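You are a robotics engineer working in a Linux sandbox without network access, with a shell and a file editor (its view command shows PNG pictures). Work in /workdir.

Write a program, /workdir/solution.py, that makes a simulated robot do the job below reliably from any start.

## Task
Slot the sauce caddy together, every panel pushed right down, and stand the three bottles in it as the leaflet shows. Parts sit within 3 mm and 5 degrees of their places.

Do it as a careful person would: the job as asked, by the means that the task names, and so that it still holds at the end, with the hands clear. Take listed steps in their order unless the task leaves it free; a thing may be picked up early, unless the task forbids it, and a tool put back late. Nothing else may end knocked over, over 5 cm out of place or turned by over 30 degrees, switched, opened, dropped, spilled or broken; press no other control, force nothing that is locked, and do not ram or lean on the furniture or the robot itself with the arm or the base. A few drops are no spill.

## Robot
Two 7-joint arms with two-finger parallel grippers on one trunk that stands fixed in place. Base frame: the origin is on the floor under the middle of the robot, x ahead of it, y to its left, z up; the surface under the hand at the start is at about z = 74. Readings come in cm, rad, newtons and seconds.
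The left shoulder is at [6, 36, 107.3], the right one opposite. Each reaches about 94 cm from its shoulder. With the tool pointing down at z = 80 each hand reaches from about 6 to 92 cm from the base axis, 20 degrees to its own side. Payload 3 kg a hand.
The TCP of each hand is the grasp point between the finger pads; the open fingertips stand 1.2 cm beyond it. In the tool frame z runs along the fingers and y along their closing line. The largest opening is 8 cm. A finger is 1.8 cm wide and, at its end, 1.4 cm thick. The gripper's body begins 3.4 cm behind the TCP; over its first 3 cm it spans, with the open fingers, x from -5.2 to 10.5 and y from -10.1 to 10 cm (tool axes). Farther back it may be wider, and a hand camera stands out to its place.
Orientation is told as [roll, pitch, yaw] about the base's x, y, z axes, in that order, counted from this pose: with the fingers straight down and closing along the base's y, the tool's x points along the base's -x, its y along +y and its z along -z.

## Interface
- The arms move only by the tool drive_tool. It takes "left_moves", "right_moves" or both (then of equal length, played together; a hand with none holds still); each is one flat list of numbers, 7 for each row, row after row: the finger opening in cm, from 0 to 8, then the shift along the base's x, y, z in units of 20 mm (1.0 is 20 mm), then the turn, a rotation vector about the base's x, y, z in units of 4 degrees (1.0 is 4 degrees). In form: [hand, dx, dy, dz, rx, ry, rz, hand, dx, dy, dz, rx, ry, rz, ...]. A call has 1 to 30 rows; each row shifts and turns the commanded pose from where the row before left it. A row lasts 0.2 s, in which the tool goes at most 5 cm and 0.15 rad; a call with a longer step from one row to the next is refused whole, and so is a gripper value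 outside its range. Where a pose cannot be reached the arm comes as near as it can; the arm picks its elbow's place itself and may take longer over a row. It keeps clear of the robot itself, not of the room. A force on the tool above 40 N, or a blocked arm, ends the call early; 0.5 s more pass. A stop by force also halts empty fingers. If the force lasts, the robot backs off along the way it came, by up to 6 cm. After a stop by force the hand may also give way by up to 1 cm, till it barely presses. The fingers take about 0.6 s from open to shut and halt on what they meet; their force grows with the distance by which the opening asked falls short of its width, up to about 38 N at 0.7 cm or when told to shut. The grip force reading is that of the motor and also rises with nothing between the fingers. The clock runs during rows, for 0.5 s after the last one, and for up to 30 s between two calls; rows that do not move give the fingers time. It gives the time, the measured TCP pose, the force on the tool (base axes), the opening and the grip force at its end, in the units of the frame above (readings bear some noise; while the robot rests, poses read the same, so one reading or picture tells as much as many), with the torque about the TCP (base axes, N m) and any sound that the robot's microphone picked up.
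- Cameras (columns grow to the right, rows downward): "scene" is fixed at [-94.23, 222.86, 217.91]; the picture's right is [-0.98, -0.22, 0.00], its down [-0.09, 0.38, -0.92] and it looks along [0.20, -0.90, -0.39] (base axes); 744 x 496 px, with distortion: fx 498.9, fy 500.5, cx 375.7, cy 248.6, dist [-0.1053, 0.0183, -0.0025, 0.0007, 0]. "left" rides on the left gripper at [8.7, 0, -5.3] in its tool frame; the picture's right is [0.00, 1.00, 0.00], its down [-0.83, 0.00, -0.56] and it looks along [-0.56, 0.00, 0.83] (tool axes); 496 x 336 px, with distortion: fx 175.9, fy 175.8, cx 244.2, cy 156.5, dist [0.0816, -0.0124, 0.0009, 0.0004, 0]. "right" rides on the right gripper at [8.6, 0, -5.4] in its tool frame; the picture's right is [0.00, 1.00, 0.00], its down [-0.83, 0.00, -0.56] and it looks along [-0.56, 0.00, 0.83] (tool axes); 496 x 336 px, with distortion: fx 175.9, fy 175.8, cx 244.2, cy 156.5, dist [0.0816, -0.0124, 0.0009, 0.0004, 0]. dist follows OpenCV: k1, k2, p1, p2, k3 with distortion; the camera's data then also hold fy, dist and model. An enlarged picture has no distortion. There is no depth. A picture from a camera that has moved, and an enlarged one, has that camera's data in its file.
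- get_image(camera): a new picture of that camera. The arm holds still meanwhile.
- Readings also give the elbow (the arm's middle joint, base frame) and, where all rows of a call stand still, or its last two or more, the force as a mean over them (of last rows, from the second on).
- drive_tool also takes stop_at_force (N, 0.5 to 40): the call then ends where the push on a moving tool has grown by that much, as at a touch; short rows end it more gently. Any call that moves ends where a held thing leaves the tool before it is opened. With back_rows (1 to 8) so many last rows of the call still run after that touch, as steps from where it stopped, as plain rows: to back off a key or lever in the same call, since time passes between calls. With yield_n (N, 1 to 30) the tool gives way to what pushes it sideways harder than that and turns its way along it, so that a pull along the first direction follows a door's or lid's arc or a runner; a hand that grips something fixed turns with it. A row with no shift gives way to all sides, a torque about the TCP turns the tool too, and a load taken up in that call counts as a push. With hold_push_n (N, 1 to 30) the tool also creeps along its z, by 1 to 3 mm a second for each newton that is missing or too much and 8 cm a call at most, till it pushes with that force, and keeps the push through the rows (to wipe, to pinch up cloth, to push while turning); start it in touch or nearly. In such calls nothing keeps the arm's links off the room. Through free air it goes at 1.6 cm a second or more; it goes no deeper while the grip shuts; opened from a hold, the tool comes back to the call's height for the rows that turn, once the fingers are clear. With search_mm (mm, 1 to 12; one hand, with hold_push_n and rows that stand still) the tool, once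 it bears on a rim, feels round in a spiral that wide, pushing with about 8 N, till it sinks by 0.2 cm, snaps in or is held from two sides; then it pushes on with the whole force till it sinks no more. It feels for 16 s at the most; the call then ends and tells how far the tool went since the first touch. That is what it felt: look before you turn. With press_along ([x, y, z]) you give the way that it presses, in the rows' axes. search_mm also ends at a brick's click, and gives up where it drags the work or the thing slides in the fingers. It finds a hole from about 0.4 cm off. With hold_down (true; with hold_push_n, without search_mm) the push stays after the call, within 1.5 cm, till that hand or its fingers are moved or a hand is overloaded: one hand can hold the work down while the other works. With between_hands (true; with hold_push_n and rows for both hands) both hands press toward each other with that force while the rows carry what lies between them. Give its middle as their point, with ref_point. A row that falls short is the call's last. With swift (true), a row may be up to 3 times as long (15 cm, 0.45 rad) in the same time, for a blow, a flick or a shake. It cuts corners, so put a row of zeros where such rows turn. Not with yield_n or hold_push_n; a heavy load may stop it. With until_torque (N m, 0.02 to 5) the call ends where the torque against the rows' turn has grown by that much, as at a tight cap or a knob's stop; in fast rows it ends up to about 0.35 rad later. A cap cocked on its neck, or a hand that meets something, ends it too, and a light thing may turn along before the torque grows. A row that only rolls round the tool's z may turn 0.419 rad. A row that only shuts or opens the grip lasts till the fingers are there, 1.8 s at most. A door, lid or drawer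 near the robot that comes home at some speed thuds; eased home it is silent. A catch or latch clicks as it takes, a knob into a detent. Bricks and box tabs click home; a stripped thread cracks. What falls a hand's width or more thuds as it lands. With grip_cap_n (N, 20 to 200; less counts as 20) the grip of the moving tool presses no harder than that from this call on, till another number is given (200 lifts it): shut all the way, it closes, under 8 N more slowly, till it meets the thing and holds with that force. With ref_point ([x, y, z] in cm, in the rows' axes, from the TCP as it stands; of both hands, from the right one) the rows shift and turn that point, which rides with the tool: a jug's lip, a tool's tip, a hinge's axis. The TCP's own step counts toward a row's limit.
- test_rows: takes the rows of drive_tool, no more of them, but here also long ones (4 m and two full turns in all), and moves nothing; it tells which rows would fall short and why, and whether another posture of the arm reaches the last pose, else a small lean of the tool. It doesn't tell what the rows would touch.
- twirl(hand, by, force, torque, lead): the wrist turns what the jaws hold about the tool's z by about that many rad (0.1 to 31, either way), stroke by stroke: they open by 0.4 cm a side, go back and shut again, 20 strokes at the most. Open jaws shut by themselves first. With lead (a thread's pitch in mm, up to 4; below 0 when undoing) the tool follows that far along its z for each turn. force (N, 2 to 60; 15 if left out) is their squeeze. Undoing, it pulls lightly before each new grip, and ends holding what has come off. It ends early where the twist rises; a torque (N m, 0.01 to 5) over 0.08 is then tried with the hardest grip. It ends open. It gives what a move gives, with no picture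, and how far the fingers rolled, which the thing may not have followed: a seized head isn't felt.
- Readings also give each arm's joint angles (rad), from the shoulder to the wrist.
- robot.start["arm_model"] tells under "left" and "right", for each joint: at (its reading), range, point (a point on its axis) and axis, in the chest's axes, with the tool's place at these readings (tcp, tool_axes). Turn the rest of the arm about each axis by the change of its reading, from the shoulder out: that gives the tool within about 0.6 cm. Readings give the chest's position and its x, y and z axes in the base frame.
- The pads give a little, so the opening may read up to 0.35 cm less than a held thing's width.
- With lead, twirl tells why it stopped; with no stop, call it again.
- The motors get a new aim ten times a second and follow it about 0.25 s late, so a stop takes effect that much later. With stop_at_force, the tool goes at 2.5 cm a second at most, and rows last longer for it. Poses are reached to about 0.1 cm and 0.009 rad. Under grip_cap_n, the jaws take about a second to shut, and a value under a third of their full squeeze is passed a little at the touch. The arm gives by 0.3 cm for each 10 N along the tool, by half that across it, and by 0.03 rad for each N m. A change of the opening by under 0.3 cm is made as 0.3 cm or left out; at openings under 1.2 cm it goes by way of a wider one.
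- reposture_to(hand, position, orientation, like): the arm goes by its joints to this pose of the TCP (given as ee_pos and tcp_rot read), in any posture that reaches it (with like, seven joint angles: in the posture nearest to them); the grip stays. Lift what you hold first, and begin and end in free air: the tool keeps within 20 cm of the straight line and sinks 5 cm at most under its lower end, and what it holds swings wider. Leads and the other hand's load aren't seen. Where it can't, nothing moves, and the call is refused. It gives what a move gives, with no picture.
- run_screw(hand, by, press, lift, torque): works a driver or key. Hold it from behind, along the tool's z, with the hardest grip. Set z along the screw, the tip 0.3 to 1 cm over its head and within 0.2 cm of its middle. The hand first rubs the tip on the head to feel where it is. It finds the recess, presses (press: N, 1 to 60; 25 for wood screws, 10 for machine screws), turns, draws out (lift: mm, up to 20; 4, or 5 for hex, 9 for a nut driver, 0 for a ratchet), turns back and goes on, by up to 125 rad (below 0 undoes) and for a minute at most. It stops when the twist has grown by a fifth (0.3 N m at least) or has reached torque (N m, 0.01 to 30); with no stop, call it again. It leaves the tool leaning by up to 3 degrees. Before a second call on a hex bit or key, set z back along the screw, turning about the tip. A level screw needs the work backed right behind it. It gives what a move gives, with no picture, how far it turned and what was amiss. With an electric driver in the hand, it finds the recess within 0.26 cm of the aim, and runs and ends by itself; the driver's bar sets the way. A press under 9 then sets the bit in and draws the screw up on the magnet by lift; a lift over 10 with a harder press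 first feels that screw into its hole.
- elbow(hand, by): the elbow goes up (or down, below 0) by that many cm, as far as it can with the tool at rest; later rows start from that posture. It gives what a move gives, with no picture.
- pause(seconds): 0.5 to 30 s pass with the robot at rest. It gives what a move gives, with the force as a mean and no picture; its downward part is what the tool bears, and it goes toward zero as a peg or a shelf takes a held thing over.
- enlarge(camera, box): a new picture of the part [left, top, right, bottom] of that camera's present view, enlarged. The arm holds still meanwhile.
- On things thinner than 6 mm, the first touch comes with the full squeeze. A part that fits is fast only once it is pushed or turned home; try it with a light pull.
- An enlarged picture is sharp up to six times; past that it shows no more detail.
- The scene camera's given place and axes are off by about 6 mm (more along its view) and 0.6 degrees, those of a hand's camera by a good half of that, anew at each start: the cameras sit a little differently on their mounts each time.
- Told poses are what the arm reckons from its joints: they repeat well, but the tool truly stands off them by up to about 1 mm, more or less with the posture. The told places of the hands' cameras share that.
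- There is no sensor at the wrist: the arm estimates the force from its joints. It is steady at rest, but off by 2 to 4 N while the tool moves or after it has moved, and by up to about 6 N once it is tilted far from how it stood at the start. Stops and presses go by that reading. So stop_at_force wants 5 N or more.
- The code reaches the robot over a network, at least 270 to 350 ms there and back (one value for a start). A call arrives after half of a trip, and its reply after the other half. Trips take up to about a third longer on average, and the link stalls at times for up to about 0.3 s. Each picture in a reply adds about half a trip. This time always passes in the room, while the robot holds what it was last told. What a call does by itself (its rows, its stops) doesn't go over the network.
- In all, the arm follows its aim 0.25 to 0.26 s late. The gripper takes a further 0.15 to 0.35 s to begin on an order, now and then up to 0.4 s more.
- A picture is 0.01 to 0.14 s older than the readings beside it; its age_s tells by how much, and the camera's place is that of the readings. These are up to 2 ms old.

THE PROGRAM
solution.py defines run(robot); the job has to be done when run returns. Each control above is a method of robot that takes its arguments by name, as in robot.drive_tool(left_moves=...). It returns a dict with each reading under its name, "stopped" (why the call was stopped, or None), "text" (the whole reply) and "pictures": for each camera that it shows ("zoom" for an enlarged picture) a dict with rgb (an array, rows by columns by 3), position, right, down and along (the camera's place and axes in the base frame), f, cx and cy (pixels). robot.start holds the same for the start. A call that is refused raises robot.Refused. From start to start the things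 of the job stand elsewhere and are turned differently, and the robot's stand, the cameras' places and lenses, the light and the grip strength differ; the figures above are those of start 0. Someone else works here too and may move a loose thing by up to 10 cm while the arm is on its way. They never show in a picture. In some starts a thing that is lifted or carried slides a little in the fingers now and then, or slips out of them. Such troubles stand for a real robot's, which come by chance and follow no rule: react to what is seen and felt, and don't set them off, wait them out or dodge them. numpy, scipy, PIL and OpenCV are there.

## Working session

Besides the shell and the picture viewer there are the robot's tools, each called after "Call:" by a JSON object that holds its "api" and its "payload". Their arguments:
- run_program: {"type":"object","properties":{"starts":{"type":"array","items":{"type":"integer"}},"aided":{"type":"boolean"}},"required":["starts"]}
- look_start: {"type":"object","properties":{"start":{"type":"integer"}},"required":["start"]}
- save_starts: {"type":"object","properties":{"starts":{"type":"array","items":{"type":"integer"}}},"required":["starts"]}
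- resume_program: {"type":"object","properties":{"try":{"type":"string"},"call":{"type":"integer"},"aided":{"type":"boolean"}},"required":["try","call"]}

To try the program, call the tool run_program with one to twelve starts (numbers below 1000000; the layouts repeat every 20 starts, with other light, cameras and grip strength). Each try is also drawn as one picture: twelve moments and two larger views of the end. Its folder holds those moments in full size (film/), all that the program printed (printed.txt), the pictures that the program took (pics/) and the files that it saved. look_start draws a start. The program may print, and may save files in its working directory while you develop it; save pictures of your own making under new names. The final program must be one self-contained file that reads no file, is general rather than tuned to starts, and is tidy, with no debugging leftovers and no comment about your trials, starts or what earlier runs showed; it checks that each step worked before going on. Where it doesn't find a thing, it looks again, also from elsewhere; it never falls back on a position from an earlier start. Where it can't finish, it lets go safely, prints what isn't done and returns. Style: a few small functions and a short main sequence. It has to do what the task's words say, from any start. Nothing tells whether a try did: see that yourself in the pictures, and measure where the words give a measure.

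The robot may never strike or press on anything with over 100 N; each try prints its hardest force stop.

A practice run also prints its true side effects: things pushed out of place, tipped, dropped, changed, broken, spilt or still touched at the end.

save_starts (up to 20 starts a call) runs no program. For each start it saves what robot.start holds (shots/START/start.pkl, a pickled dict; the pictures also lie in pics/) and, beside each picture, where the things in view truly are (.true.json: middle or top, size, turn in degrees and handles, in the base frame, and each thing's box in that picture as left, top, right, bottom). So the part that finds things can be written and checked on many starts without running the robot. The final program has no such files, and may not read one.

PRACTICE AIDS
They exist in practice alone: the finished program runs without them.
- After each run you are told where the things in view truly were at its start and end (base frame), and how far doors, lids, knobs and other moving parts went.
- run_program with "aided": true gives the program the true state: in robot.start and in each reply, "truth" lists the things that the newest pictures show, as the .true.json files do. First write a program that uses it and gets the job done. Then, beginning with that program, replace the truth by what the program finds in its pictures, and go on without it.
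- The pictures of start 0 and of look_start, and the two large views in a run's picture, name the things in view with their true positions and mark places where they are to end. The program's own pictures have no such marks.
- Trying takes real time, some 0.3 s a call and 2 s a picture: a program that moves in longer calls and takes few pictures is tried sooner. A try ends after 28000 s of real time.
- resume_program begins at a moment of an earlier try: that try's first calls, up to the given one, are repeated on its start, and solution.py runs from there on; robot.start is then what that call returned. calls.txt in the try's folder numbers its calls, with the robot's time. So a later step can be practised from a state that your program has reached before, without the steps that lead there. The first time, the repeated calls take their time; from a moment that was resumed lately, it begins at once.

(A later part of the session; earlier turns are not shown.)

```bash
cd /workdir; cat src/a_geometry.py src/b1_view.py
```

```text
"""Slot the sauce caddy together and stand the three bottles in it.

Lengths are in cm, angles in degrees, poses are 4 x 4 matrices. A hand's frame has its origin at
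the TCP, z pointing back into the wrist, y along the closing line and the camera on its -x side.
A panel's frame has x along it and z up from the edge it stands on; a bottle's z is its axis.
"""
import itertools
from collections import namedtuple

import cv2
import numpy as np
from numpy.linalg import inv, norm
from scipy.optimize import least_squares
from scipy.spatial import cKDTree
from scipy.spatial.transform import Rotation


# ---------------------------------------------------------------- poses and shapes

def pose(x=0.0, y=0.0, z=0.0, yaw=0.0, pitch=0.0, roll=0.0):
    return poses(np.array([[x, y, z, yaw, pitch, roll]], float))[0]


def poses(rows):
    """One pose for each row of x, y, z, yaw, pitch, roll."""
    out = np.tile(np.eye(4), (len(rows), 1, 1))
    out[:, :3, :3] = Rotation.from_euler("ZYX", rows[:, 3:], degrees=True).as_matrix()
    out[:, :3, 3] = rows[:, :3]
    return out


def apply(T, points):
    return np.asarray(points) @ np.swapaxes(T[..., :3, :3], -1, -2) + T[..., None, :3, 3]


def six(T):
    """The x, y, z, yaw, pitch and roll of a pose."""
    return np.r_[T[:3, 3], np.degrees([np.arctan2(T[1, 0], T[0, 0]), -np.arcsin(np.clip(T[2, 0], -1, 1)),
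                                       np.arctan2(T[2, 1], T[2, 2])])]


def apart(A, B):
    """The distance and the angle between two poses."""
    return norm(A[:3, 3] - B[:3, 3]), np.degrees(Rotation.from_matrix(A[:3, :3].T @ B[:3, :3]).magnitude())


def turning(a, b):
    """The least turn about the origin that takes the direction a to the direction b."""
    out = np.eye(4)
    out[:3, :3] = Rotation.from_rotvec(unit(np.cross(a, b)) * np.arctan2(norm(np.cross(a, b)), a @ b)).as_matrix()
    return out


def raised(T, by):
    return pose(z=by) @ T


def righted(hand):
    """A hand's frame, turned about its closing line till z points as nearly upward as it can."""
    return hand @ pose(pitch=np.degrees(np.arctan2(hand[2, 0], hand[2, 2])))


def backed(hand, by):
    """A hand's pose moved as nearly upward as it can go without moving along its closing line."""
    return pose(*by * righted(hand)[:3, 2]) @ hand


def unit(vector):
    return vector / (norm(vector, axis=-1, keepdims=True) + 1e-9)


def cheapest(options):
    """The option with the least cost, which is its first item."""
    return min(options, key=lambda option: option[0], default=(np.inf, None))


def along(outline, spacing):
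    """Points spread over the sides of a closed outline, and the sides' directions there."""
    points, directions = [], []
    for a, b in zip(outline, np.roll(outline, -1, axis=0)):
        n = max(1, int(norm(b - a) / spacing))
        points += [a + (b - a) * (i + 0.5) / n for i in range(n)]
        directions += [unit(b - a)] * n
    return np.array(points), np.array(directions)


class Plate:
    """A flat outline with a thickness. axes names the outline's two axes, then the third."""

    CELL, BORDER = 0.05, 3.0

    def __init__(self, outline, thickness, axes=(0, 2, 1), holes=()):
        self.loops = [np.array(loop, float) for loop in (outline, *holes)]
        self.half, self.axes = thickness / 2, list(axes)
        self.low = self.loops[0].min(0) - self.BORDER
        self.high = self.loops[0].max(0) + self.BORDER
        inside = np.zeros(((self.high - self.low)[::-1] / self.CELL).astype(int) + 2, np.uint8)
        cv2.fillPoly(inside, [np.rint((p - self.low) / self.CELL).astype(int) for p in self.loops], 1)
        out, into = (cv2.distanceTransform(m, cv2.DIST_L2, 5) for m in (1 - inside, inside))
        self.field = (out - np.maximum(into - 1, 0)) * self.CELL

    @property
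    def middle(self):
        return self.solid([(self.low + self.high) / 2], 0)[0]

    def solid(self, flat, third):
        """Coordinates in the outline's plane and across it, as points of the part's frame."""
        return np.c_[flat, np.broadcast_to(third, len(flat))][:, np.argsort(self.axes)]

    def square_sides(self, spacing):
        """Points on the outline's sides that are not slanted, and the sides' directions there."""
        flat, direction = along(self.loops[0], spacing)
        square = np.abs(direction).max(1) > 0.99
        return flat[square], direction[square]

    def flat_distance(self, flat):
        near = np.clip(flat, self.low, self.high)
        i = np.rint((near - self.low) / self.CELL).astype(int)
        return self.field[i[..., 1], i[..., 0]] + norm(flat - near, axis=-1)

    def distance(self, points):
        """Signed distance from the surface, below zero inside."""
        a = self.flat_distance(points[..., self.axes[:2]])
        b = np.abs(points[..., self.axes[2]]) - self.half
        return np.where((a > 0) & (b > 0), np.hypot(a, b), np.maximum(a, b))

    def edges(self, eye):
        """Points on the part's edges, and the edges' directions there."""
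        points, directions = [], []
        for loop in self.loops:
            flat, direction = along(loop, 0.6)
            points += [self.solid(flat, side * self.half) for side in (-1, 1)]
            points += [self.solid(loop, share * self.half) for share in (-0.5, -0.17, 0.17, 0.5)]
            directions += [self.solid(direction, 0)] * 2 + [self.solid(0 * loop, 1)] * 4
        return np.vstack(points), np.vstack(directions)

    def filling(self, spacing):
        """A grid of points through the whole part."""
        low, high = self.low + self.BORDER, self.high - self.BORDER
        flat = np.array(list(itertools.product(*map(np.arange, low, high, [spacing] * 2))))
        flat = np.vstack([flat[self.flat_distance(flat) < 0], self.loops[0], along(self.loops[0], spacing)[0]])
        layers = np.linspace(-self.half, self.half, int(2 * self.half / spacing) + 2)
        return np.vstack([self.solid(flat, layer) for layer in layers])


class Round(Plate):
    """An outline that is mirrored about z, turned about that axis."""

    def __init__(self, outline, rims):
        super().__init__(outline, 0)
        self.rims = rims

    def distance(self, points):
        return self.flat_distance(np.stack([norm(points[..., :2], axis=-1), points[..., 2]], -1))

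    def edges(self, eye):
        flat, direction = along(self.loops[0], 0.5)
        flat, direction = (a[np.abs(direction[:, 1]) > 0.9] for a in (flat, direction))
        r, slope = np.abs(flat[:, 0]), direction[:, 0] / direction[:, 1] * np.sign(flat[:, 0])
        cosine = np.clip((r + slope * (eye[2] - flat[:, 1])) / max(norm(eye[:2]), 0.01), -1, 1)
        turn = np.arctan2(eye[1], eye[0]) + np.sign(flat[:, 0]) * np.arccos(cosine)
        spoke = np.c_[np.cos(turn), np.sin(turn)]
        points = [np.c_[spoke * r[:, None], flat[:, 1]]]
        directions = [np.c_[spoke * slope[:, None], np.ones(len(r))]]
        turn = np.radians(np.arange(0, 360, 12))
        for radius, height in self.rims:
            points.append(np.c_[radius * np.cos(turn), radius * np.sin(turn), height + 0 * turn])
            directions.append(np.c_[-np.sin(turn), np.cos(turn), 0 * turn])
        return np.vstack(points), np.vstack(directions)

    def filling(self, spacing):
        flat = self.solid(along(self.loops[0], spacing)[0], 0)
        return np.vstack([apply(pose(yaw=turn), flat) for turn in range(0, 180, 20)])


class Group:
    """Several solids (pairs of shape and pose) taken as one shape."""

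    def __init__(self, solids):
        self.solids = solids

    def distance(self, points):
        return distance(self.solids, points)

    def edges(self, eye):
        each = [(T, *shape.edges(apply(inv(T), eye)[0])) for shape, T in self.solids]
        return np.vstack([apply(T, p) for T, p, _ in each]), np.vstack([d @ T[:3, :3].T for T, _, d in each])

    def filling(self, spacing):
        return np.vstack([apply(T, shape.filling(spacing)) for shape, T in self.solids])


def rectangle(u0, u1, v0, v1):
    return [(u0, v0), (u1, v0), (u1, v1), (u0, v1)]


def mirrored(half):
    return half + [(-u, v) for u, v in reversed(half) if u]


def slot(u, mouth):
    """The corners of a bevelled slot that runs from the edge at height mouth to half height."""
    bevel = mouth + 0.3 * np.sign(PANEL_HEIGHT / 2 - mouth)
    side = [(0.59, mouth), (0.34, bevel), (0.34, PANEL_HEIGHT / 2)]
    return [(u - du, v) for du, v in side] + [(u + du, v) for du, v in reversed(side)]


# ---------------------------------------------------------------- the kit and the hands

PANEL_HEIGHT, TAB, FLOOR_THICKNESS, BOARD_THICKNESS = 5.6, 1.1, 1.4, 0.9
CAP_GRIP = 11.95
MORTISES = np.array([(x, y) for x in (-10.2, -3.4, 3.4, 10.2) for y in (-3.1, 3.1)])

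FLOOR = Plate(rectangle(-12, 12, -7.8, 7.8), FLOOR_THICKNESS, (0, 1, 2),
              [rectangle(x - 0.34, x + 0.34, y - 1.24, y + 1.24) for x, y in MORTISES])
CROSS = Plate(mirrored([(1.9, 0), (1.9, -0.85), (2.15, -TAB), (4.05, -TAB), (4.3, -0.85), (4.3, 0),
                        (7.45, 0), (7.45, 5.6), *slot(6.2, 5.6)[::-1], *slot(0, 5.6)[:2:-1]]), 0.6)
LONG_FOOT = [*slot(3.4, 0), *slot(10.2, 0), (11.6, 0), (11.6, 5.6)]
RAIL = Plate(mirrored(LONG_FOOT), 0.6)
HANDLE = Plate(mirrored(LONG_FOOT + [(7.5, 5.6), (5.0, 12.6), (4.2, 13.2)]), 0.6,
               holes=[mirrored([(3.2, 8.8), (3.75, 9.35), (3.75, 10.7), (3.2, 11.25)])])
BOTTLE = Round(mirrored([(2.3, 0), (2.4, 0.25), (2.4, 9.85), (1.93, 10.6), (1.93, 11.9), (0.64, 11.92),
                         (0.2, 14.5)]), rims=[(2.4, 0.2), (1.93, 10.67), (1.93, 11.9)])
LEAFLET = Plate(rectangle(-21, 21, 0, 30), 0.3)


def rack(posts, height, *extent):
    """The piece of board and the posts that hold one panel, with the board's top at z = 0."""
    return Group([(Plate(rectangle(*extent), BOARD_THICKNESS, (0, 1, 2)), pose(z=-BOARD_THICKNESS / 2))]
                 + [(Plate(rectangle(-1, 1, 0, height), 1.8), pose(x)) for x in (-posts, posts)])


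RACKS = {CROSS: rack(3.1, 2.0, -9.5, 22.5, -5.1, 5.1), RAIL: rack(6.8, 1.6, -12.5, 12.5, -3, 3),
         HANDLE: rack(6.8, 1.6, -12.5, 12.5, -5, 9)}

FINGER = Plate([(0, -1.2), (1.0, -1.2), (1.5, -0.5), (1.6, 0.8), (2.7, 2.4), (2.7, 3.6), (1.0, 3.6),
                (0.9, 1.6), (0, 1.0)], 2.0, (1, 2, 0))
PALM = [Plate(mirrored([(1.7, 3.4), (2.4, 5.0), (2.8, 7.0), (2.8, 10.5)]), 20.4),
        Plate(rectangle(2.8, 5.2, 3.7, 8.1), 3.2),
        Plate(rectangle(-5.5, 5.5, 10.5, 26), 11)]
CAMERA = Plate([(-9.2, 4.4), (-7.2, 5.8), (-2.8, 8.4), (-2.8, 9.6), (-9.2, 8.3), (-11.2, 6.8)], 3.2)
HAND_CORNERS = np.vstack([shape.filling(30) for shape in (*PALM, CAMERA)])
FINGERTIPS = np.array([(x, y, -1.2) for x in (-1, 1) for y in (-5, 5)])


def fingers(hand, opening):
    """The two fingers of a hand at this pose, as pairs of shape and pose."""
    return [(FINGER, hand @ pose(yaw=turn) @ pose(y=opening / 2)) for turn in (0, 180)]


def body(hand):
    """The body and the camera of a hand at this pose, as pairs of shape and pose."""
    return [(shape, hand) for shape in (*PALM, CAMERA)]


def distance(solids, points):
    """Distance of the points from the nearest of the solids (pairs of shape and pose)."""
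    return np.min([shape.distance(apply(inv(T), points)) for shape, T in solids], axis=0)


def clearance(solids, points):
    """The least distance between any of the points and any of the solids."""
    return distance(solids, points).min() if len(solids) and len(points) else np.inf



# ---------------------------------------------------------------- pictures and fitting

EDGE_CONTRAST = 0.06
TINT_TOLERANCE = 0.13


class View:
    """One picture of a hand's camera."""

    def __init__(self, picture, arm):
        self.arm, self.opening = arm, arm.width
        self.told = np.eye(4)
        self.told[:3] = np.column_stack([picture[k] for k in ("right", "down", "along", "position")])
        self.focal = np.array([picture["f"], picture.get("fy", picture["f"])])
        self.centre = np.array([picture["cx"], picture["cy"]]) - 0.5
        self.dist = picture.get("dist", np.zeros(5))
        self.image = cv2.GaussianBlur(picture["rgb"].astype(np.float32), (0, 0), 0.8) + 15

    @property
    def camera(self):
        return self.told @ self.arm.camera_error

    @property
    def hand(self):
        return self.told @ inv(self.arm.mount)

    def project(self, points, camera=None):
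        """Pixel positions; those of points far outside the view are set to lie off the picture."""
        local = apply(inv(self.camera if camera is None else camera), points)
        depth = np.maximum(local[..., 2], 0.01)
        x, y = np.clip(local[..., 0] / depth, -2, 2), np.clip(local[..., 1] / depth, -1.4, 1.4)
        k1, k2, p1, p2, k3 = self.dist
        r2 = x * x + y * y
        gain = 1 + r2 * (k1 + r2 * (k2 + r2 * k3)) + 2 * (p1 * y + p2 * x)
        return np.stack([x * gain + p2 * r2, y * gain + p1 * r2], -1) * self.focal + self.centre

    def within(self, pixels):
        return np.all((pixels > 3) & (pixels < np.array(self.image.shape[1::-1]) - 4), axis=-1)

    def sample(self, pixels, image=None):
        """The picture's colours, or another image's, at a two-dimensional array of pixel positions."""
        return cv2.remap(self.image if image is None else image, pixels.astype(np.float32), None,
                         cv2.INTER_LINEAR, borderMode=cv2.BORDER_REPLICATE)

    def tint(self, samples):
        """Red and blue against green, counted from the floor's wood as this camera shows it."""
        return np.log(samples[..., ::2] / samples[..., 1:2]) - self.arm.wood

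    def sees(self, points, solids):
        """Which points lie in the picture and are hidden by neither the solids nor the hand."""
        rays = self.camera[:3, 3] - points
        length = norm(rays, axis=1, keepdims=True)
        steps = np.minimum(np.r_[0.12, 0.25:20:0.35], length - 1) / length
        path = points[:, None] + rays[:, None] * steps[..., None]
        clear = distance(solids, path).min(1) > -0.02 if solids else True
        hand = fingers(self.hand, self.opening) + [(PALM[0], self.hand)]
        path = self.camera[:3, 3] - rays[:, None] * (np.minimum(np.arange(5, 13, 0.4), length - 0.2) / length)[..., None]
        return self.within(self.project(points)) & clear & (distance(hand, path).min(1) > 0.05)


class Outline:
    """The edges that a view should show of a shape at a pose, and those found across them."""

    def __init__(self, view, shape, T, solids, reach):
        points, directions = shape.edges(apply(inv(T), view.camera[:3, 3])[0])
        points, directions = apply(T, points), directions @ T[:3, :3].T
        seen = view.sees(points, solids + [(shape, T)])
        self.view, self.points, self.reach = view, points[seen], reach
        self.pixels = view.project(self.points)
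        tangent = unit(view.project(self.points + 0.01 * directions[seen]) - self.pixels)
        self.normals = tangent[:, ::-1] * [1, -1]
        self.strength = self.contrast = np.zeros((0, 2 * reach + 1))
        if seen.any():
            across = self.pixels[:, None] + self.normals[:, None] * np.arange(-reach - 1, reach + 2)[:, None]
            strip = np.mean([view.sample(across + t * tangent[:, None]) for t in (-1.5, 0, 1.5)], axis=0)
            self.strength = norm(strip[:, 2:] - strip[:, :-2], axis=2)
            self.contrast = norm(np.log(strip[:, 2:] / strip[:, :-2]), axis=2)

    def shifts(self, motions):
        """How many pixels each edge point goes across its edge under each rigid motion."""
        return ((self.view.project(apply(motions, self.points)) - self.pixels) * self.normals).sum(-1)

    def distinctness(self):
        """For each edge point, one over the number of those that lie on it in the picture."""
        near = np.exp(-0.5 * (norm(self.pixels[:, None] - self.pixels, axis=2) / 4) ** 2)
        return 1 / np.maximum((near * (self.normals @ self.normals.T) ** 2).sum(1), 1)

    def peaks(self):
        """For each step across the edges, a weight from 0 to 1 for a picture edge being there."""
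        s = np.pad(self.strength, ((0, 0), (1, 1)), mode="edge")
        crest = (self.strength > s[:, :-2]) & (self.strength > s[:, 2:])
        return crest * self.contrast ** 2 / (self.contrast ** 2 + EDGE_CONTRAST ** 2)

    def support(self, motions, blur):
        """How well the picture's edges bear out each motion."""
        steps = np.arange(-self.reach, self.reach + 1)
        near = np.exp(-0.5 * ((steps[:, None] - steps) / blur) ** 2)
        spread = (self.peaks()[:, None] * near).max(2)
        index = np.clip(np.rint(self.shifts(motions)).astype(int) + self.reach, 0, 2 * self.reach)
        spread[:, [0, -1]] = 0
        return spread[np.arange(len(spread)), index].sum(1)

    def offsets(self):
        """Offset in pixels of the likeliest picture edge at each point, and its weight."""
        steps = np.arange(-self.reach, self.reach + 1)
        weights = self.peaks() * np.exp(-0.5 * (steps / 2.0) ** 2)
        rows, best = np.arange(len(weights)), np.clip(weights.argmax(1), 1, 2 * self.reach - 1)
        a, b, c = (self.strength[rows, best + i] for i in (-1, 0, 1))
        return steps[best] + np.clip((c - a) / (2 * np.maximum(2 * b - a - c, 1e-6)), -1, 1), weights[rows, best]


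def fit(views, shape, T, spread, solids=(), frame=None, edge_on=False):
    """Move a shape from T, by up to spread in the axes of frame, till its edges match the views.

    Returns the pose and the share of the expected edges that the pictures show. A shape that is
    seen edge_on from close by may seem a little thicker or thinner, edges of it that fall on one
    another count once, and a pose that shows few edges counts less.
    """
    frame = T if frame is None else frame
    spread, solids = np.array(spread, float), list(solids)
    rng = np.random.default_rng(0)
    for scale, reach, blur in ((1.0, 50, 3.0), (0.4, 22, 2.0), (0.15, 10, 1.2)):
        outlines = [Outline(view, shape, T, solids, reach) for view in views]
        tries = rng.uniform(-scale, scale, (2500, 6)) * np.linspace(0, 1, 2500)[:, None] ** 0.3
        motions = frame @ poses(tries * spread) @ inv(frame)
        best = motions[np.argmax(sum(o.support(motions, blur) for o in outlines))]
        T, frame = best @ T, best @ frame
    for _ in range(3):
        outlines = [Outline(view, shape, T, solids, 4) for view in views]
        offsets, weights = np.hstack([o.offsets() for o in outlines])
        if len(offsets) < 12:
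            return T, 0.0
        swell = T @ np.diag([1, 1 + 0.0005 * edge_on, 1, 1]) @ inv(T)
        probes = np.r_[frame @ poses(np.diag(spread) / 100) @ inv(frame), [swell]]
        slopes = np.hstack([o.shifts(probes) for o in outlines]).T * 100
        step = least_squares(lambda q: np.r_[weights * (slopes @ q - offsets), 2 * q], np.zeros(7),
                             loss="cauchy", f_scale=0.5).x
        motion = frame @ pose(*step[:6] * spread) @ inv(frame)
        T, frame = motion @ T, motion @ frame
    shown = weights * (np.abs(slopes @ step - offsets) < 1.2)
    if edge_on:
        counts = np.hstack([o.distinctness() for o in outlines])
        return T, shown @ counts / (counts.sum() + 10)
    return T, shown.mean()
```

```bash
cd /workdir; cat src/b2_search.py src/c_arm.py
```

```text
def calibrate(arm, views, floor):
    """Find how the camera sits on its mount from views of the floor, and return the floor's pose."""
    seen_at = [fit([view], FLOOR, floor, (1.2, 1.2, 0.6, 2, 1, 1))[0] for view in views]
    values = np.r_[six(arm.camera_error), six(floor)[:4]]
    for _ in range(3):
        outlines = [Outline(view, FLOOR, T, [], 4) for view, T in zip(views, seen_at)]
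        found = [(o, apply(inv(T), o.points), *o.offsets()) for o, T in zip(outlines, seen_at)]

        def misses(q):
            error, T = pose(*q[:6]), pose(*q[6:])
            return np.concatenate([q[:6]] + [
                weights * (((o.view.project(apply(T, points), o.view.told @ error) - o.pixels) * o.normals).sum(1) - offsets)
                for o, points, offsets, weights in found])

        values = least_squares(misses, values, loss="cauchy", f_scale=0.5).x
        arm.camera_error, seen_at = pose(*values[:6]), [pose(*values[6:])] * len(views)
    return seen_at[0]


# ---------------------------------------------------------------- searching

GRID, CELL = 0.2, 0.5


def likeness(tints, tint):
    return np.exp(-0.5 * ((tints - tint) ** 2).sum(-1) / TINT_TOLERANCE ** 2).astype(np.float32)


def tints(views, shape, T, solids=()):
    """The tints that the views show where they should show the shape."""
    points = apply(T, shape.filling(0.8))
    seen = [view.project(points[view.sees(points, list(solids))]) for view in views]
    return np.vstack([np.zeros((0, 2))] + [v.tint(v.sample(p[None]))[0] for v, p in zip(views, seen) if len(p)])


def oriented(image, contrast):
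    """The directions of an image's edges as doubled angles, of length one where they are strong."""
    gx, gy = (np.atleast_3d(cv2.Sobel(image, -1, *d, scale=0.25)) for d in ((1, 0), (0, 1)))
    xx, yy, xy = (gx * gx).sum(2), (gy * gy).sum(2), (gx * gy).sum(2)
    return np.dstack([xx - yy, 2 * xy]) / (xx + yy + contrast ** 2)[..., None]


def level_grid(low, high, z):
    x, y = np.meshgrid(*map(np.arange, low, high, [GRID] * 2))
    return np.dstack([x, y, np.full(x.shape, z)])


def overlay(views, grid):
    """The edges and the tint that the views show, on average, at the points of a level grid."""
    total, weights = 0, 1e-6
    for view in views:
        pixels, rays = view.project(grid), grid - view.camera[:3, 3]
        image = view.sample(pixels)
        weight = (view.within(pixels) * -rays[..., 2] / norm(rays, axis=2) ** 2)[..., None]
        total, weights = total + weight * np.dstack([oriented(np.log(image), 0.1), view.tint(image)]), weights + weight
    return (total / weights).astype(np.float32)


def candidates(views, shape, rest, levels, tint, turns, low, high):
    """The likeliest poses of a shape that rests like the pose rest, anywhere from low to high.

    Its level sections at the given heights are matched, at each turn, with the overlaid views.
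    """
    radius = np.ceil(np.abs(apply(rest, shape.filling(2))[:, :2]).max()) + 1.5
    grids = [level_grid(np.array(low) - radius, np.array(high) + radius, z) for z in levels]
    layers = [overlay(views, grid) for grid in grids]
    scores = []
    for turn in turns:
        edges = colour = 0
        for z, layer in zip(levels, layers):
            gap = shape.distance(apply(inv(pose(yaw=turn) @ rest), level_grid([-radius] * 2, [radius + 0.01] * 2, z)))
            inside = cv2.GaussianBlur((gap < 0.01).astype(np.float32), (0, 0), 0.7)
            kernel = oriented(inside, 0.4)
            edges += cv2.matchTemplate(layer[..., :2].copy(), kernel / (kernel ** 2).sum(), cv2.TM_CCORR)
            colour += cv2.matchTemplate(likeness(layer[..., 2:], tint), inside / inside.sum(), cv2.TM_CCORR)
        scores.append(edges * colour / len(levels) ** 2)
    turn = np.argmax(scores, axis=0)
    return [pose(low[0] + c * GRID, low[1] + r * GRID, 0, turns[turn[r, c]]) @ rest
            for r, c in summits(np.max(scores, axis=0), 11)]


def volume(views, grid, tint):
    """What the views show at the points of a grid in space, on average.

    Returns a matrix Q for each point, with d Q d high where an edge runs along d, and how like
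    the tint the point looks.
    """
    points = grid.reshape(len(grid), -1, 3)
    edges, colour, count = 0, 0, 0
    for view in views:
        pixels = view.project(points)
        seen = view.within(pixels)
        slopes = np.stack([view.project(points + 0.1 * axis) - pixels for axis in np.eye(3)], -1)
        slopes /= norm(slopes, axis=(2, 3), keepdims=True) + 1e-9
        found = view.sample(pixels, cv2.GaussianBlur(oriented(np.log(view.image), 0.1), (0, 0), 1))
        tensors = found[..., [[0, 1], [1, 0]]] * [[-2, -2], [-2, 2]] * seen[..., None, None]
        edges += np.swapaxes(slopes, -1, -2) @ tensors @ slopes
        colour, count = colour + seen * likeness(view.tint(view.sample(pixels)), tint), count + seen
    count = np.maximum(count, 3).reshape(grid.shape[:3])
    return edges.reshape(*count.shape, 9) / count[..., None], colour.reshape(count.shape) / count


def tumbled(views, part, solids, middle, size=60, levels=16):
    """The likeliest poses of a panel that lies or leans any way round, near a point of the table."""
    shape, centred = part.shape, inv(pose(*part.shape.middle))
    flat, direction = shape.square_sides(1.0)
    rim, upward = apply(centred, shape.solid(flat, 0)), (direction[:, 0] == 0).astype(int)
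    inner = shape.filling(2) * (1, 0, 1)
    inner = apply(centred, np.unique(inner[shape.flat_distance(inner[:, ::2]) < -0.7], axis=0))
    border = int(norm(rim, axis=1).max() / CELL) + 1
    corner = middle + CELL * np.array([-size / 2, -size / 2, 1])
    cells = np.indices((levels + 2 * border, size + 2 * border, size + 2 * border)).transpose(1, 2, 3, 0)
    grid = corner + CELL * (cells[..., ::-1] - (border, border, 0))
    free = distance(solids, grid.reshape(-1, 3)).reshape(grid.shape[:3]) > 0.3
    edges, colour = volume(views, grid, part.tint)
    edges, colour = (edges * free[..., None]).astype(np.float32), (colour * free).astype(np.float32)
    best, winners = np.zeros((size, size)), np.tile(np.eye(4), (size, size, 1, 1))
    for angles in itertools.product(range(0, 360, 6), range(-30, 31, 6), range(6, 180, 12)):
        T = pose(0, 0, 0, *angles)
        T[2, 3] = -apply(T, rim)[:, 2].min()
        at_rim, at_inner = ([np.s_[z:z + levels, y:y + size, x:x + size] for x, y, z in
                             np.rint(apply(T, p) / CELL).astype(int) + (border, border, 0)] for p in (rim, inner))
        runs = [edges[:max(w[0].stop for w in at_rim)] @ np.outer(d, d).ravel().astype(np.float32) for d in T[:3, ::2].T]
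        scores = sum(runs[u][window] for window, u in zip(at_rim, upward)) * sum(colour[window] for window in at_inner)
        better = scores.max(0) > best
        best[better], winners[better] = scores[:, better].max(0), T
        winners[better, 2, 3] += CELL * scores[:, better].argmax(0)
    return [pose(*corner + CELL * np.array([c, r, 0])) @ winners[r, c] @ centred for r, c in summits(best, 3)]


def toppled(views, part, solids, middle):
    """The likeliest poses of a bottle that lies or leans any way round, near a point of the table.

    Many guesses of its middle and its axis climb toward where the views show its tint and sides.
    """
    heights, radii = np.array([(z, 2.4) for z in np.linspace(-5.2, 3.2, 7)] + [(5.2, 1.93), (6.8, 0.5)]).T
    maps = [(view, cv2.GaussianBlur(oriented(np.log(view.image), 0.1), (0, 0), 1.5),
             likeness(view.tint(view.image), part.tint)) for view in views]

    def scores(guesses, slack):
        axes = unit(guesses[:, None, 3:])
        spines, edges, colour = guesses[:, None, :3] + axes * heights[:, None], 0, 0
        for view, directions, like in maps:
            across = unit(np.cross(axes, spines - view.camera[:3, 3])) * radii[:, None]
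            for side in view.project(spines - across), view.project(spines + across):
                x, y = unit(side[:, 6] - side[:, 0]).T[..., None]
                found = view.sample(side, directions) * view.within(side)[..., None]
                edges += (found[..., 0] * (y * y - x * x) - found[..., 1] * 2 * x * y).mean(1)
                colour += view.sample((side + view.project(spines)) / 2, like)[:, :7].mean(1)
        free = distance(solids, spines[:, :7:2].reshape(-1, 3)).reshape(len(guesses), -1).min(1) > 1.2
        return (edges / len(views) + slack) * colour * free * (spines[:, :7, 2].min(1) > middle[2] + 0.5)

    rng = np.random.default_rng(0)
    guesses = np.c_[middle + rng.uniform((-20, -20, 2), (20, 20, 13), (30000, 3)), unit(rng.normal(size=(30000, 3)))]
    guesses = guesses[np.argsort(-scores(guesses, 1))[:240]]
    for scale in np.geomspace(1.2, 0.1, 14):
        tries = guesses[:, None] + rng.normal(size=(len(guesses), 16, 6)) * scale * np.repeat((1, 0.25), 3)
        tries[:, 0], tries[:, 1] = guesses, guesses * np.repeat((1, -1), 3)
        rated = scores(tries.reshape(-1, 6), scale).reshape(len(tries), -1)
        guesses = tries[np.arange(len(tries)), rated.argmax(1)][np.argsort(-rated.max(1))[:int(0.9 * len(tries))]]
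    guesses = [g for i, g in enumerate(guesses) if not i or norm(guesses[:i] - g, axis=1).min() > 0.8][:6]
    angles = [np.degrees([np.arctan2(y, x), np.arccos(z)]) for x, y, z in unit(np.array(guesses)[:, 3:])]
    return [pose(*g[:3], yaw, tilt * (tilt > 7)) @ pose(z=-6) for g, (yaw, tilt) in zip(guesses, angles)]


def summits(scores, width):
    """Row and column of the six highest local peaks."""
    peaks = np.argwhere(scores == cv2.dilate(scores, np.ones((width, width))))
    return peaks[np.argsort(-scores[tuple(peaks.T)])[:6]]


# ---------------------------------------------------------------- the arms

class Trouble(Exception):
    """A step did not work."""


class Arm:
    """One arm: where it was told to go, where it is, what it holds, and its camera."""

    FOLDED, STRETCHED = 23.0, 72.5

    def __init__(self, robot, side):
        self.robot, self.side, self.outward = robot, side, 1 if side == "left" else -1
        self.shoulder = np.add(robot.start["chest position"], (6, 36 * self.outward, 0))
        self.note(robot.start)
        self.aim, self.opening = self.measured, 8.0
        self.part = self.held = self.span = None
        self.camera_error, self.mounts, self.wood = np.eye(4), [], np.array([0.2, -0.28])

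    @property
    def mount(self):
        return pose(*np.median(self.mounts, axis=0))

    def note(self, reply):
        self.measured = pose(*reply[self.side + "_ee_pos"], *np.degrees(reply[self.side + "_tcp_rot"])[::-1])
        self.width, self.joints = reply[self.side + "_grip_width"], reply[self.side + "_joint angles"]

    def holds(self):
        return self.part is not None and abs(self.width - self.span) < 0.35

    def stretch(self, hand):
        """How far the wrist has to be from the shoulder for this pose of the hand."""
        x, y, z = apply(inv(hand), [self.shoulder])[0]
        return np.hypot(np.hypot(x, y) - 8.8, z - 20.7)

    def bend(self, hand):
        """How far the wrist is bent down from the forearm's line for this pose, with the elbow up."""
        up = hand[:3, 2]
        flange = hand[:3, 3] + 20.7 * up - self.shoulder
        out = unit(flange * (1, 1, 0))
        wrist = flange - 8.8 * unit(np.cross(np.cross((0, 0, 1), out), up))
        inner = np.arccos(np.clip((wrist @ wrist + 39.3 ** 2 - 32.7 ** 2) / (2 * 39.3 * norm(wrist)), -1, 1))
        return np.degrees(np.arctan2(up[2], -up @ out) + np.arcsin(unit(wrist)[2]) - inner) - 12

    def wound_up(self):
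        return abs(self.joints[2]) > 0.9

    def unwind(self):
        """Bring the elbow back to the top, with the hand staying where it is."""
        x, y, z, *angles = six(self.aim)
        try:
            self.note(self.robot.reposture_to(hand=self.side, position=[x, y, z], like=[0, -0.5, 0, 2.4, 0, 1, 0],
                                              orientation=np.radians(angles[::-1]).tolist()))
        except self.robot.Refused as refusal:
            print(f"The {self.side} arm keeps its posture: {refusal}")
        self.aim = self.measured

    def values(self, hand):
        """The pose as six numbers, with its yaw in the wrist's range."""
        values, middle = six(hand), -60 * self.outward
        values[3] = (values[3] - middle + 180) % 360 - 180 + middle
        return values

    def way(self, goals, step, turn):
        """Poses that lead through the goals in steps and turns of at most that size."""
        stops = [self.values(T) for T in goals]
        way = stops[:1]
        for a, b in zip(stops, stops[1:]):
            count = max(1, norm(b[:3] - a[:3]) / step, np.abs(b[3:] - a[3:]).sum() / turn)
            way += list(np.linspace(a, b, int(np.ceil(count)) + 1)[1:])
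        return poses(np.array(way))

    def rows(self, goals, step, turn):
        """The rows that lead from the present aim through the goals."""
        way = self.way((self.aim, *goals), step, turn)
        turns = Rotation.from_matrix(way[1:, :3, :3] @ inv(way[:-1, :3, :3])).as_rotvec(degrees=True)
        return np.c_[np.full(len(turns), self.opening), np.diff(way[:, :3, 3], axis=0) / 2, turns / 4]

    def reaches(self, *goals):
        reply = self.robot.test_rows(**{self.side + "_moves": self.rows(goals, 40, 60).ravel().tolist()})
        return "every row is in reach" in reply

    def drive(self, *goals, step=3.5, **options):
        """Go through the goals, and tell whether nothing stopped the hand."""
        rows = self.rows(goals, step, 8)
        for first in range(0, len(rows), 30):
            reply = self.robot.drive_tool(**{self.side + "_moves": rows[first:first + 30].ravel().tolist()}, **options)
            self.note(reply)
            if reply["stopped"]:
                self.aim = self.measured
                return False
        self.aim = goals[-1]
        return True

    def go(self, *goals, **options):
        """Go through free air, and make up for an end that falls wide."""
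        for _ in range(3):
            if not self.drive(*goals, **options):
                raise Trouble(f"the {self.side} hand was stopped on its way")
            shift, turn = apart(self.measured, goals[-1])
            if shift < 0.2 and turn < 0.7:
                return
            self.aim, goals = self.measured, goals[-1:]
        if shift > 1.5 or turn > 4:
            raise Trouble(f"the {self.side} hand does not get where it should")

    def feel(self, goal, force, step):
        """Go toward the goal till the hand bears on something; returns the way that is left."""
        self.drive(goal, step=step, stop_at_force=force)
        return apart(self.measured, goal)[0]

    def lower(self, height, force):
        """Go straight down, slowly at the end, till the hand bears on something or is at the height.

        Returns how far above the height it stays.
        """
        drops = self.aim[2, 3] - height - np.linspace(1.2, 0, 8)
        self.drive(*[raised(self.aim, -max(0, drop)) for drop in drops], step=0.4, stop_at_force=force)
        return self.measured[2, 3] - height

    def above(self, hand, height):
        """This pose, raised if need be till the hand and what it holds are above the height."""
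        points = [HAND_CORNERS, FINGERTIPS] + ([apply(self.held, self.part.points)] if self.part else [])
        return raised(hand, max(0, height - apply(hand, np.vstack(points))[:, 2].min()))

    def crossing(self, goal, height):
        """The two ends of a way from here to the goal that keeps above the height."""
        ends = [self.above(T, height) for T in (self.aim, goal)]
        sag = max(self.above(T, height)[2, 3] - T[2, 3] for T in self.way(ends, 10, 10))
        return [raised(T, sag) for T in ends]

    def travel(self, goal, height):
        """Go up to the height, across, and down to the goal."""
        self.go(*self.crossing(goal, height), goal)

    def grip(self, opening):
        self.opening = opening
        self.drive(*[self.aim] * 4)

    def release(self):
        """Open the fingers a little and draw them back."""
        self.grip(min(8, self.width + 1.2))
        self.part = None
        self.go(self.aim @ pose(z=4), step=1.5)

    def look(self):
        view = View(self.robot.get_image(camera=self.side)["pictures"][self.side], self)
        self.mounts.append(six(inv(self.measured) @ view.told))
        return view
```

```bash
cd /workdir; cat src/d_bench.py
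```

```text
# ---------------------------------------------------------------- what stands where

MATCH, SURE_MATCH = 0.5, 0.62

# How each shape stands: its height over the table, the heights of its telling sections, and the turns to try.
STANDS = {FLOOR: (0.7, [1.39], range(-90, 90, 3)),
          CROSS: (2.0, [7.2], range(-90, 90, 3)),
          RAIL: (0.9, [6.45], range(0, 180, 2)),
          HANDLE: (0.9, [6.45, 14.05], range(0, 180, 2)),
          BOTTLE: (0.7, [4, 7, 10, 12], [0])}

# Places to look from: ahead of a point, outward of it, height over the table, yaw and pitch.
OVER_MIDDLE = [[(0, 14, 32, 0, 5), (4, 0, 32, 0, 5)], [(-5, -8, 30, 0, 0), (12, 4, 34, 0, 10)]]
OVER_SIDE = [[(-12, 22, 30, 0, 0), (-10, 36, 30, 0, 0), (2, 32, 32, 0, 5)],
             [(6, 45, 32, 0, 10), (6, 18, 32, 0, 10), (-14, 30, 28, 0, 10)]]
ROUND_FLOOR = [(-10, -2, 22, 15, -18), (1, 0, 24, -45, 15), (0, 4, 22, -90, 0), (-4, -8, 22, 0, 0), (-4, 10, 22, 0, 0)]
ROUND_SPOT = [(-10, -12, 22, 15, -10), (-12, 0, 22, 0, -10), (-10, 12, 22, -15, -10),
              (4, 12, 24, -45, 15), (4, 0, 26, 0, 20), (4, -12, 24, 30, 15)]

# Where to look for a lost part, counted from where it was last, and how well it has to match there.
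HUNT = [(0, 0, SURE_MATCH), (0, 18, SURE_MATCH), (0, -18, SURE_MATCH), (-14, 0, SURE_MATCH), (14, 0, SURE_MATCH),
        (0, 0, MATCH), (0, 38, MATCH), (0, -38, MATCH)]


class Part:
    """A part of the kit: what it looks like, where it is and where on the floor it belongs."""

    def __init__(self, name, shape, tint, side, seat):
        self.name, self.shape, self.tint, self.side, self.seat = name, shape, tint, side, seat
        self.points = shape.filling(0.6)
        self.symmetries = [pose(yaw=turn) for turn in range(0, 360, 15 if shape is BOTTLE else 180)]
        self.width = 3.9 if shape is BOTTLE else 0.6
        self.short = 1.2 if shape is RAIL else 0  # the fingers must let go this far above the seat
        self.pose = self.stood = self.lost_at = self.lookout = None
        self.placed = self.done = False
        self.setbacks, self.delays, self.drags = 0, 0, []

    def middle(self):
        return apply(self.pose, [self.shape.middle])[0]

    def lose(self, T):
        """Note that the part is no longer at this pose."""
        self.pose, self.placed, self.lost_at = None, False, apply(T, [self.shape.middle])[0, :2]


def kit():
    """The parts in the leaflet's order, with their seats in the floor's frame."""
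    z = FLOOR_THICKNESS / 2
    return [*[Part("divider panel", CROSS, (0, 0.02), "left", pose(x, 0, z, 90)) for x in (3.4, -3.4)],
            *[Part("end panel", CROSS, (0.29, 0.04), "left", pose(x, 0, z, 90)) for x in (10.2, -10.2)],
            Part("handle panel", HANDLE, (0, 0.03), "right", pose(0, 0, z)),
            *[Part("side rail", RAIL, (-0.19, 0.28), "right", pose(0, y, z)) for y in (6.2, -6.2)],
            Part("ketchup bottle", BOTTLE, (0.67, 0.21), "left", pose(-6.8, -3.1, z)),
            Part("mustard bottle", BOTTLE, (0.07, -0.3), "left", pose(0, -3.1, z)),
            Part("mayonnaise bottle", BOTTLE, (-0.09, 0.18), "left", pose(6.8, -3.1, z))]


def upright(T):
    return T[2, 2] > 0.99999


def match(views, part, T, solids):
    """Fit a resting part near T; returns how well edges and tint bear it out, and its pose."""
    middle = apply(T, [part.shape.middle])[0]
    if upright(T):
        spread, frame = (1, 1, 0.6 * (part.shape is BOTTLE), 3, 0, 0), pose(*middle)
    else:
        spread, frame = (0.6, 0.6, 0.8, 4, 4, 8), T @ pose(*part.shape.middle)
    T, share = fit(views, part.shape, T, spread, solids, frame)
    seen = tints(views, part.shape, T, solids)
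    return share * min(1, likeness(seen, part.tint).mean() / 0.4) if len(seen) else 0, T


class Bench:
    """All that is known of the table and the things on it."""

    def __init__(self, robot):
        self.arms = {side: Arm(robot, side) for side in ("left", "right")}
        self.parts, self.floor, self.table = kit(), pose(yaw=-90), 74.0
        self.leaflet, self.racks, self.tried, self.caddy_lost = [], [], [], False

    @property
    def safe(self):
        """The height from which on nothing stands in the way."""
        return self.table + 17.5

    def extent(self):
        """The least and the greatest x and y between which a part is taken to be safe on the table."""
        points = Group(self.racks + [(FLOOR, self.floor)]).filling(5)[:, :2]
        return points.min(0) + (4, -10), points.max(0) + (6, 10)

    def other(self, arm):
        return self.arms["left" if arm.side == "right" else "right"]

    def holder(self, part):
        return next((arm for arm in self.arms.values() if arm.part is part), None)

    def looker(self, point):
        """The arm to look at a point with: the nearer one, unless a held part blocks its view."""
        return min(self.arms.values(), key=lambda arm: (bool(arm.part), norm(point - arm.shoulder[:2])))

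    def loose(self):
        return [p for p in self.parts if p.pose is not None and not p.placed]

    def missing(self):
        return [p for p in self.parts if p.pose is None and not p.placed and not self.holder(p)]

    def caddy(self):
        return Group([(FLOOR, np.eye(4))] + [(p.shape, p.seat) for p in self.parts if p.placed])

    def solids(self, but=None):
        """The caddy and all loose parts but one."""
        return [(self.caddy(), self.floor)] + [(p.shape, p.pose) for p in self.loose() if p is not but]

    def obstacles(self, but=None):
        """Points on all things but one."""
        return Group(self.solids(but) + self.leaflet + self.racks).filling(0.6)

    def park(self, arm):
        """Take an arm to its own side, and unwind it there if need be."""
        parked = pose(44, 50 * arm.outward, self.table + 34)
        if apart(arm.aim, parked)[0] > 1:
            arm.travel(parked, self.safe)
        if arm.wound_up():
            arm.unwind()

    def use(self, arm):
        """Get the other arm out of this one's way, and this one ready to move."""
        self.park(self.other(arm))
        if arm.wound_up() and not arm.part:
            self.park(arm)
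        return arm

    def look_from(self, arm, places, around):
        """Pictures from places around a point, each moved in till the arm gets there with room to spare."""
        views = []
        for ahead, outward, height, yaw, pitch in places:
            hand = pose(around[0] + ahead, around[1] + outward * arm.outward, self.table + height, yaw * arm.outward, pitch)
            hand = arm.above(hand, self.safe)
            for share in np.arange(0, 1, 0.04):
                T = pose(*share * ((48, 20 * arm.outward) - hand[:2, 3])) @ hand
                room = clearance(self.leaflet, apply(T, np.r_[HAND_CORNERS, FINGERTIPS]))
                easy = room > 4 and abs(T[1, 3]) < 52 and arm.FOLDED < arm.stretch(T) < arm.STRETCHED - 4.5
                if easy and self.use(arm).reaches(T):
                    arm.travel(T, self.safe)
                    break
            views.append(arm.look())
        return views

    def find_caddy(self, arm):
        """Search the table for the floor with all that is on it so far, most closely near where it was."""
        (height, levels, turns), caddy = STANDS[FLOOR], self.caddy()
        levels = np.add(levels + [FLOOR_THICKNESS + PANEL_HEIGHT - 0.4] * (len(caddy.solids) > 1), self.table)
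        turns, last = np.add(turns, six(self.floor)[3]), self.floor[:2, 3]  # it stays the same way round
        areas = [(turns, (32, -30), (85, 30))] + [(turns[15:-15], last - 15, last + 15)] * self.caddy_lost
        for places in OVER_MIDDLE:
            views, found = self.look_from(arm, places, (47, 0)), [self.floor]
            for area in areas:
                found += candidates(views, caddy, pose(z=self.table + height), levels, (0, 0), *area)
            T, share = max((fit(views, caddy, T, (0.8, 0.8, 0.6, 3, 0, 0)) for T in found), key=lambda f: f[1])
            dbg("find_caddy", T, share)  #dbg
            if share > MATCH:
                self.floor, self.caddy_lost = T, False
                return
        raise Trouble("the caddy's floor is not to be seen")

    def sight_caddy(self, views, solids=()):
        """Measure the caddy near where it stood, and tell whether it is there."""
        T, share = fit(views, self.caddy(), self.floor, (0.8, 0.8, 0.05, 3, 0, 0), [*self.solids()[1:], *solids])
        dbg("  floor", T, share)  #dbg
        if share > MATCH:
            self.floor = T
        return share > MATCH

    def calibrate(self, arm):
        """Look at the floor from all sides to learn how the arm's camera sits and shows colours."""
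        for _ in range(3):
            self.find_caddy(arm)
            views = self.look_from(arm, ROUND_FLOOR, self.floor[:2, 3])
            self.floor = calibrate(arm, views, self.floor)
            shares = [fit([view], FLOOR, self.floor, [0.01] * 6)[1] for view in views]
            dbg("calibrated", arm.camera_error, self.floor, np.array(shares))  #dbg
            if min(shares) > MATCH:
                arm.wood = arm.wood + np.median(tints(views, FLOOR, self.floor), axis=0)
                self.table = self.floor[2, 3] - FLOOR_THICKNESS / 2
                return views
            arm.camera_error = np.eye(4)
        raise Trouble(f"the {arm.side} camera's views of the floor do not agree")

    def find_leaflet(self, views):
        """Note where the leaflet stands behind the floor, for the hands to keep off it."""
        x, y = self.floor[:2, 3]
        found = candidates(views, LEAFLET, pose(z=self.table + 0.2, roll=-29), np.add([0.3, 4, 8], self.table),
                           (-0.13, 0.19), range(-120, -60, 2), (x + 5, y - 25), (x + 40, y + 25))
        T, share = max((fit(views, LEAFLET, T, (1.5, 1, 0.1, 2, 0, 1)) for T in found), key=lambda f: f[1])
        dbg("leaflet", T, share)  #dbg
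        if share > MATCH:
            self.leaflet = [(LEAFLET, T)]

    def standing(self, views, part, middle, reach):
        """The likeliest poses of a part that stands upright within reach of the middle."""
        height, levels, turns = STANDS[part.shape]
        return candidates(views, part.shape, pose(z=self.table + height), np.add(levels, self.table), part.tint,
                          turns, np.subtract(middle, reach), np.add(middle, reach))

    def identify(self, views, part, guesses, least):
        """Take the guess that the views bear out best, if it is in a place that no other part takes up."""
        seat, solids = self.floor @ part.seat, self.solids()
        found = sorted((match(views, part, T, solids) for T in guesses), key=lambda f: -f[0])
        others, core = [(shape, raised(T, -0.7)) for shape, T in solids], 0.7 * part.points + 0.3 * part.shape.middle
        for share, T in found:
            offset = min(np.abs(apply(T @ S, part.points) - apply(seat, part.points)).max() for S in part.symmetries)
            seated = offset < 0.6 + part.short
            if share > least and (seated or np.mean(distance(others, apply(T, core)) < 0.5) < 0.2):
                dbg("search", part.name, T, share, seated, np.array([f[0] for f in found[:5]]), true(part, T))  #dbg
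                part.pose, part.placed = T, seated and part.shape is not BOTTLE
                return
        dbg("search", part.name, "NOT FOUND", np.array([f[0] for f in found[:5]]))  #dbg

    def survey(self, arm):
        """Find the parts that stand ready on this arm's side of the floor, and their racks."""
        wanted, (x, y) = [p for p in self.parts if p.side == arm.side], self.floor[:2, 3]
        for part in wanted:
            part.lost_at = np.array([x, y + 28 * arm.outward])
        for places in OVER_SIDE:
            if any(part.pose is None for part in wanted):
                views = self.look_from(arm, places, (x, y))
                for part in wanted:
                    if part.pose is None:
                        guesses = self.standing(views, part, (x, y + 25 * arm.outward), (30, 40))
                        self.identify(views, part, guesses, MATCH)
        for part in wanted:
            if part.pose is not None and upright(part.pose):
                part.stood = part.pose
                if part.shape in RACKS:  # a board's longer side points away from the robot
                    rack, T = RACKS[part.shape], raised(part.pose, self.table + BOARD_THICKNESS - part.pose[2, 3])
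                    self.racks.append((rack, max((T @ S for S in part.symmetries), key=lambda T: apply(T, rack.filling(5))[:, 0].mean())))

    def review(self, views, but=None):
        """Measure anew the loose parts that the views show well, and note those that have gone."""
        for part in self.loose():
            points = apply(part.pose, part.points[::7])
            near = [v for v in views if norm(points - v.camera[:3, 3], axis=1).max() < 42]
            shown = [v for v in near if v.sees(points, self.solids(part)).mean() > 0.5]
            if shown and part is not but:
                share, T = match(shown, part, part.pose, self.solids(part))
                dbg("  review", part.name, len(shown), share, apart(T, part.pose)[0])  #dbg
                if share < MATCH - 0.15:
                    part.lose(part.pose)
                elif len(shown) > 1:
                    part.pose = T

    def hunt(self, part):
        """Look for a lost part from all sides where it was last, then farther and farther off."""
        for *shift, least in HUNT:
            middle = part.lost_at + shift
            views = self.look_from(self.looker(middle), ROUND_SPOT, middle)
            self.sight_caddy(views)
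            self.review(views)
            fallen = toppled if part.shape is BOTTLE else tumbled
            guesses = fallen(views, part, self.solids() + self.leaflet, np.r_[middle, self.table])
            guesses += self.standing(views, part, middle, 22) + [raised(self.floor @ part.seat, by) for by in (0, 1)]
            self.identify(views, part, guesses, least)
            if part.pose is not None:
                return
        raise Trouble(f"the {part.name} is not to be seen")
```

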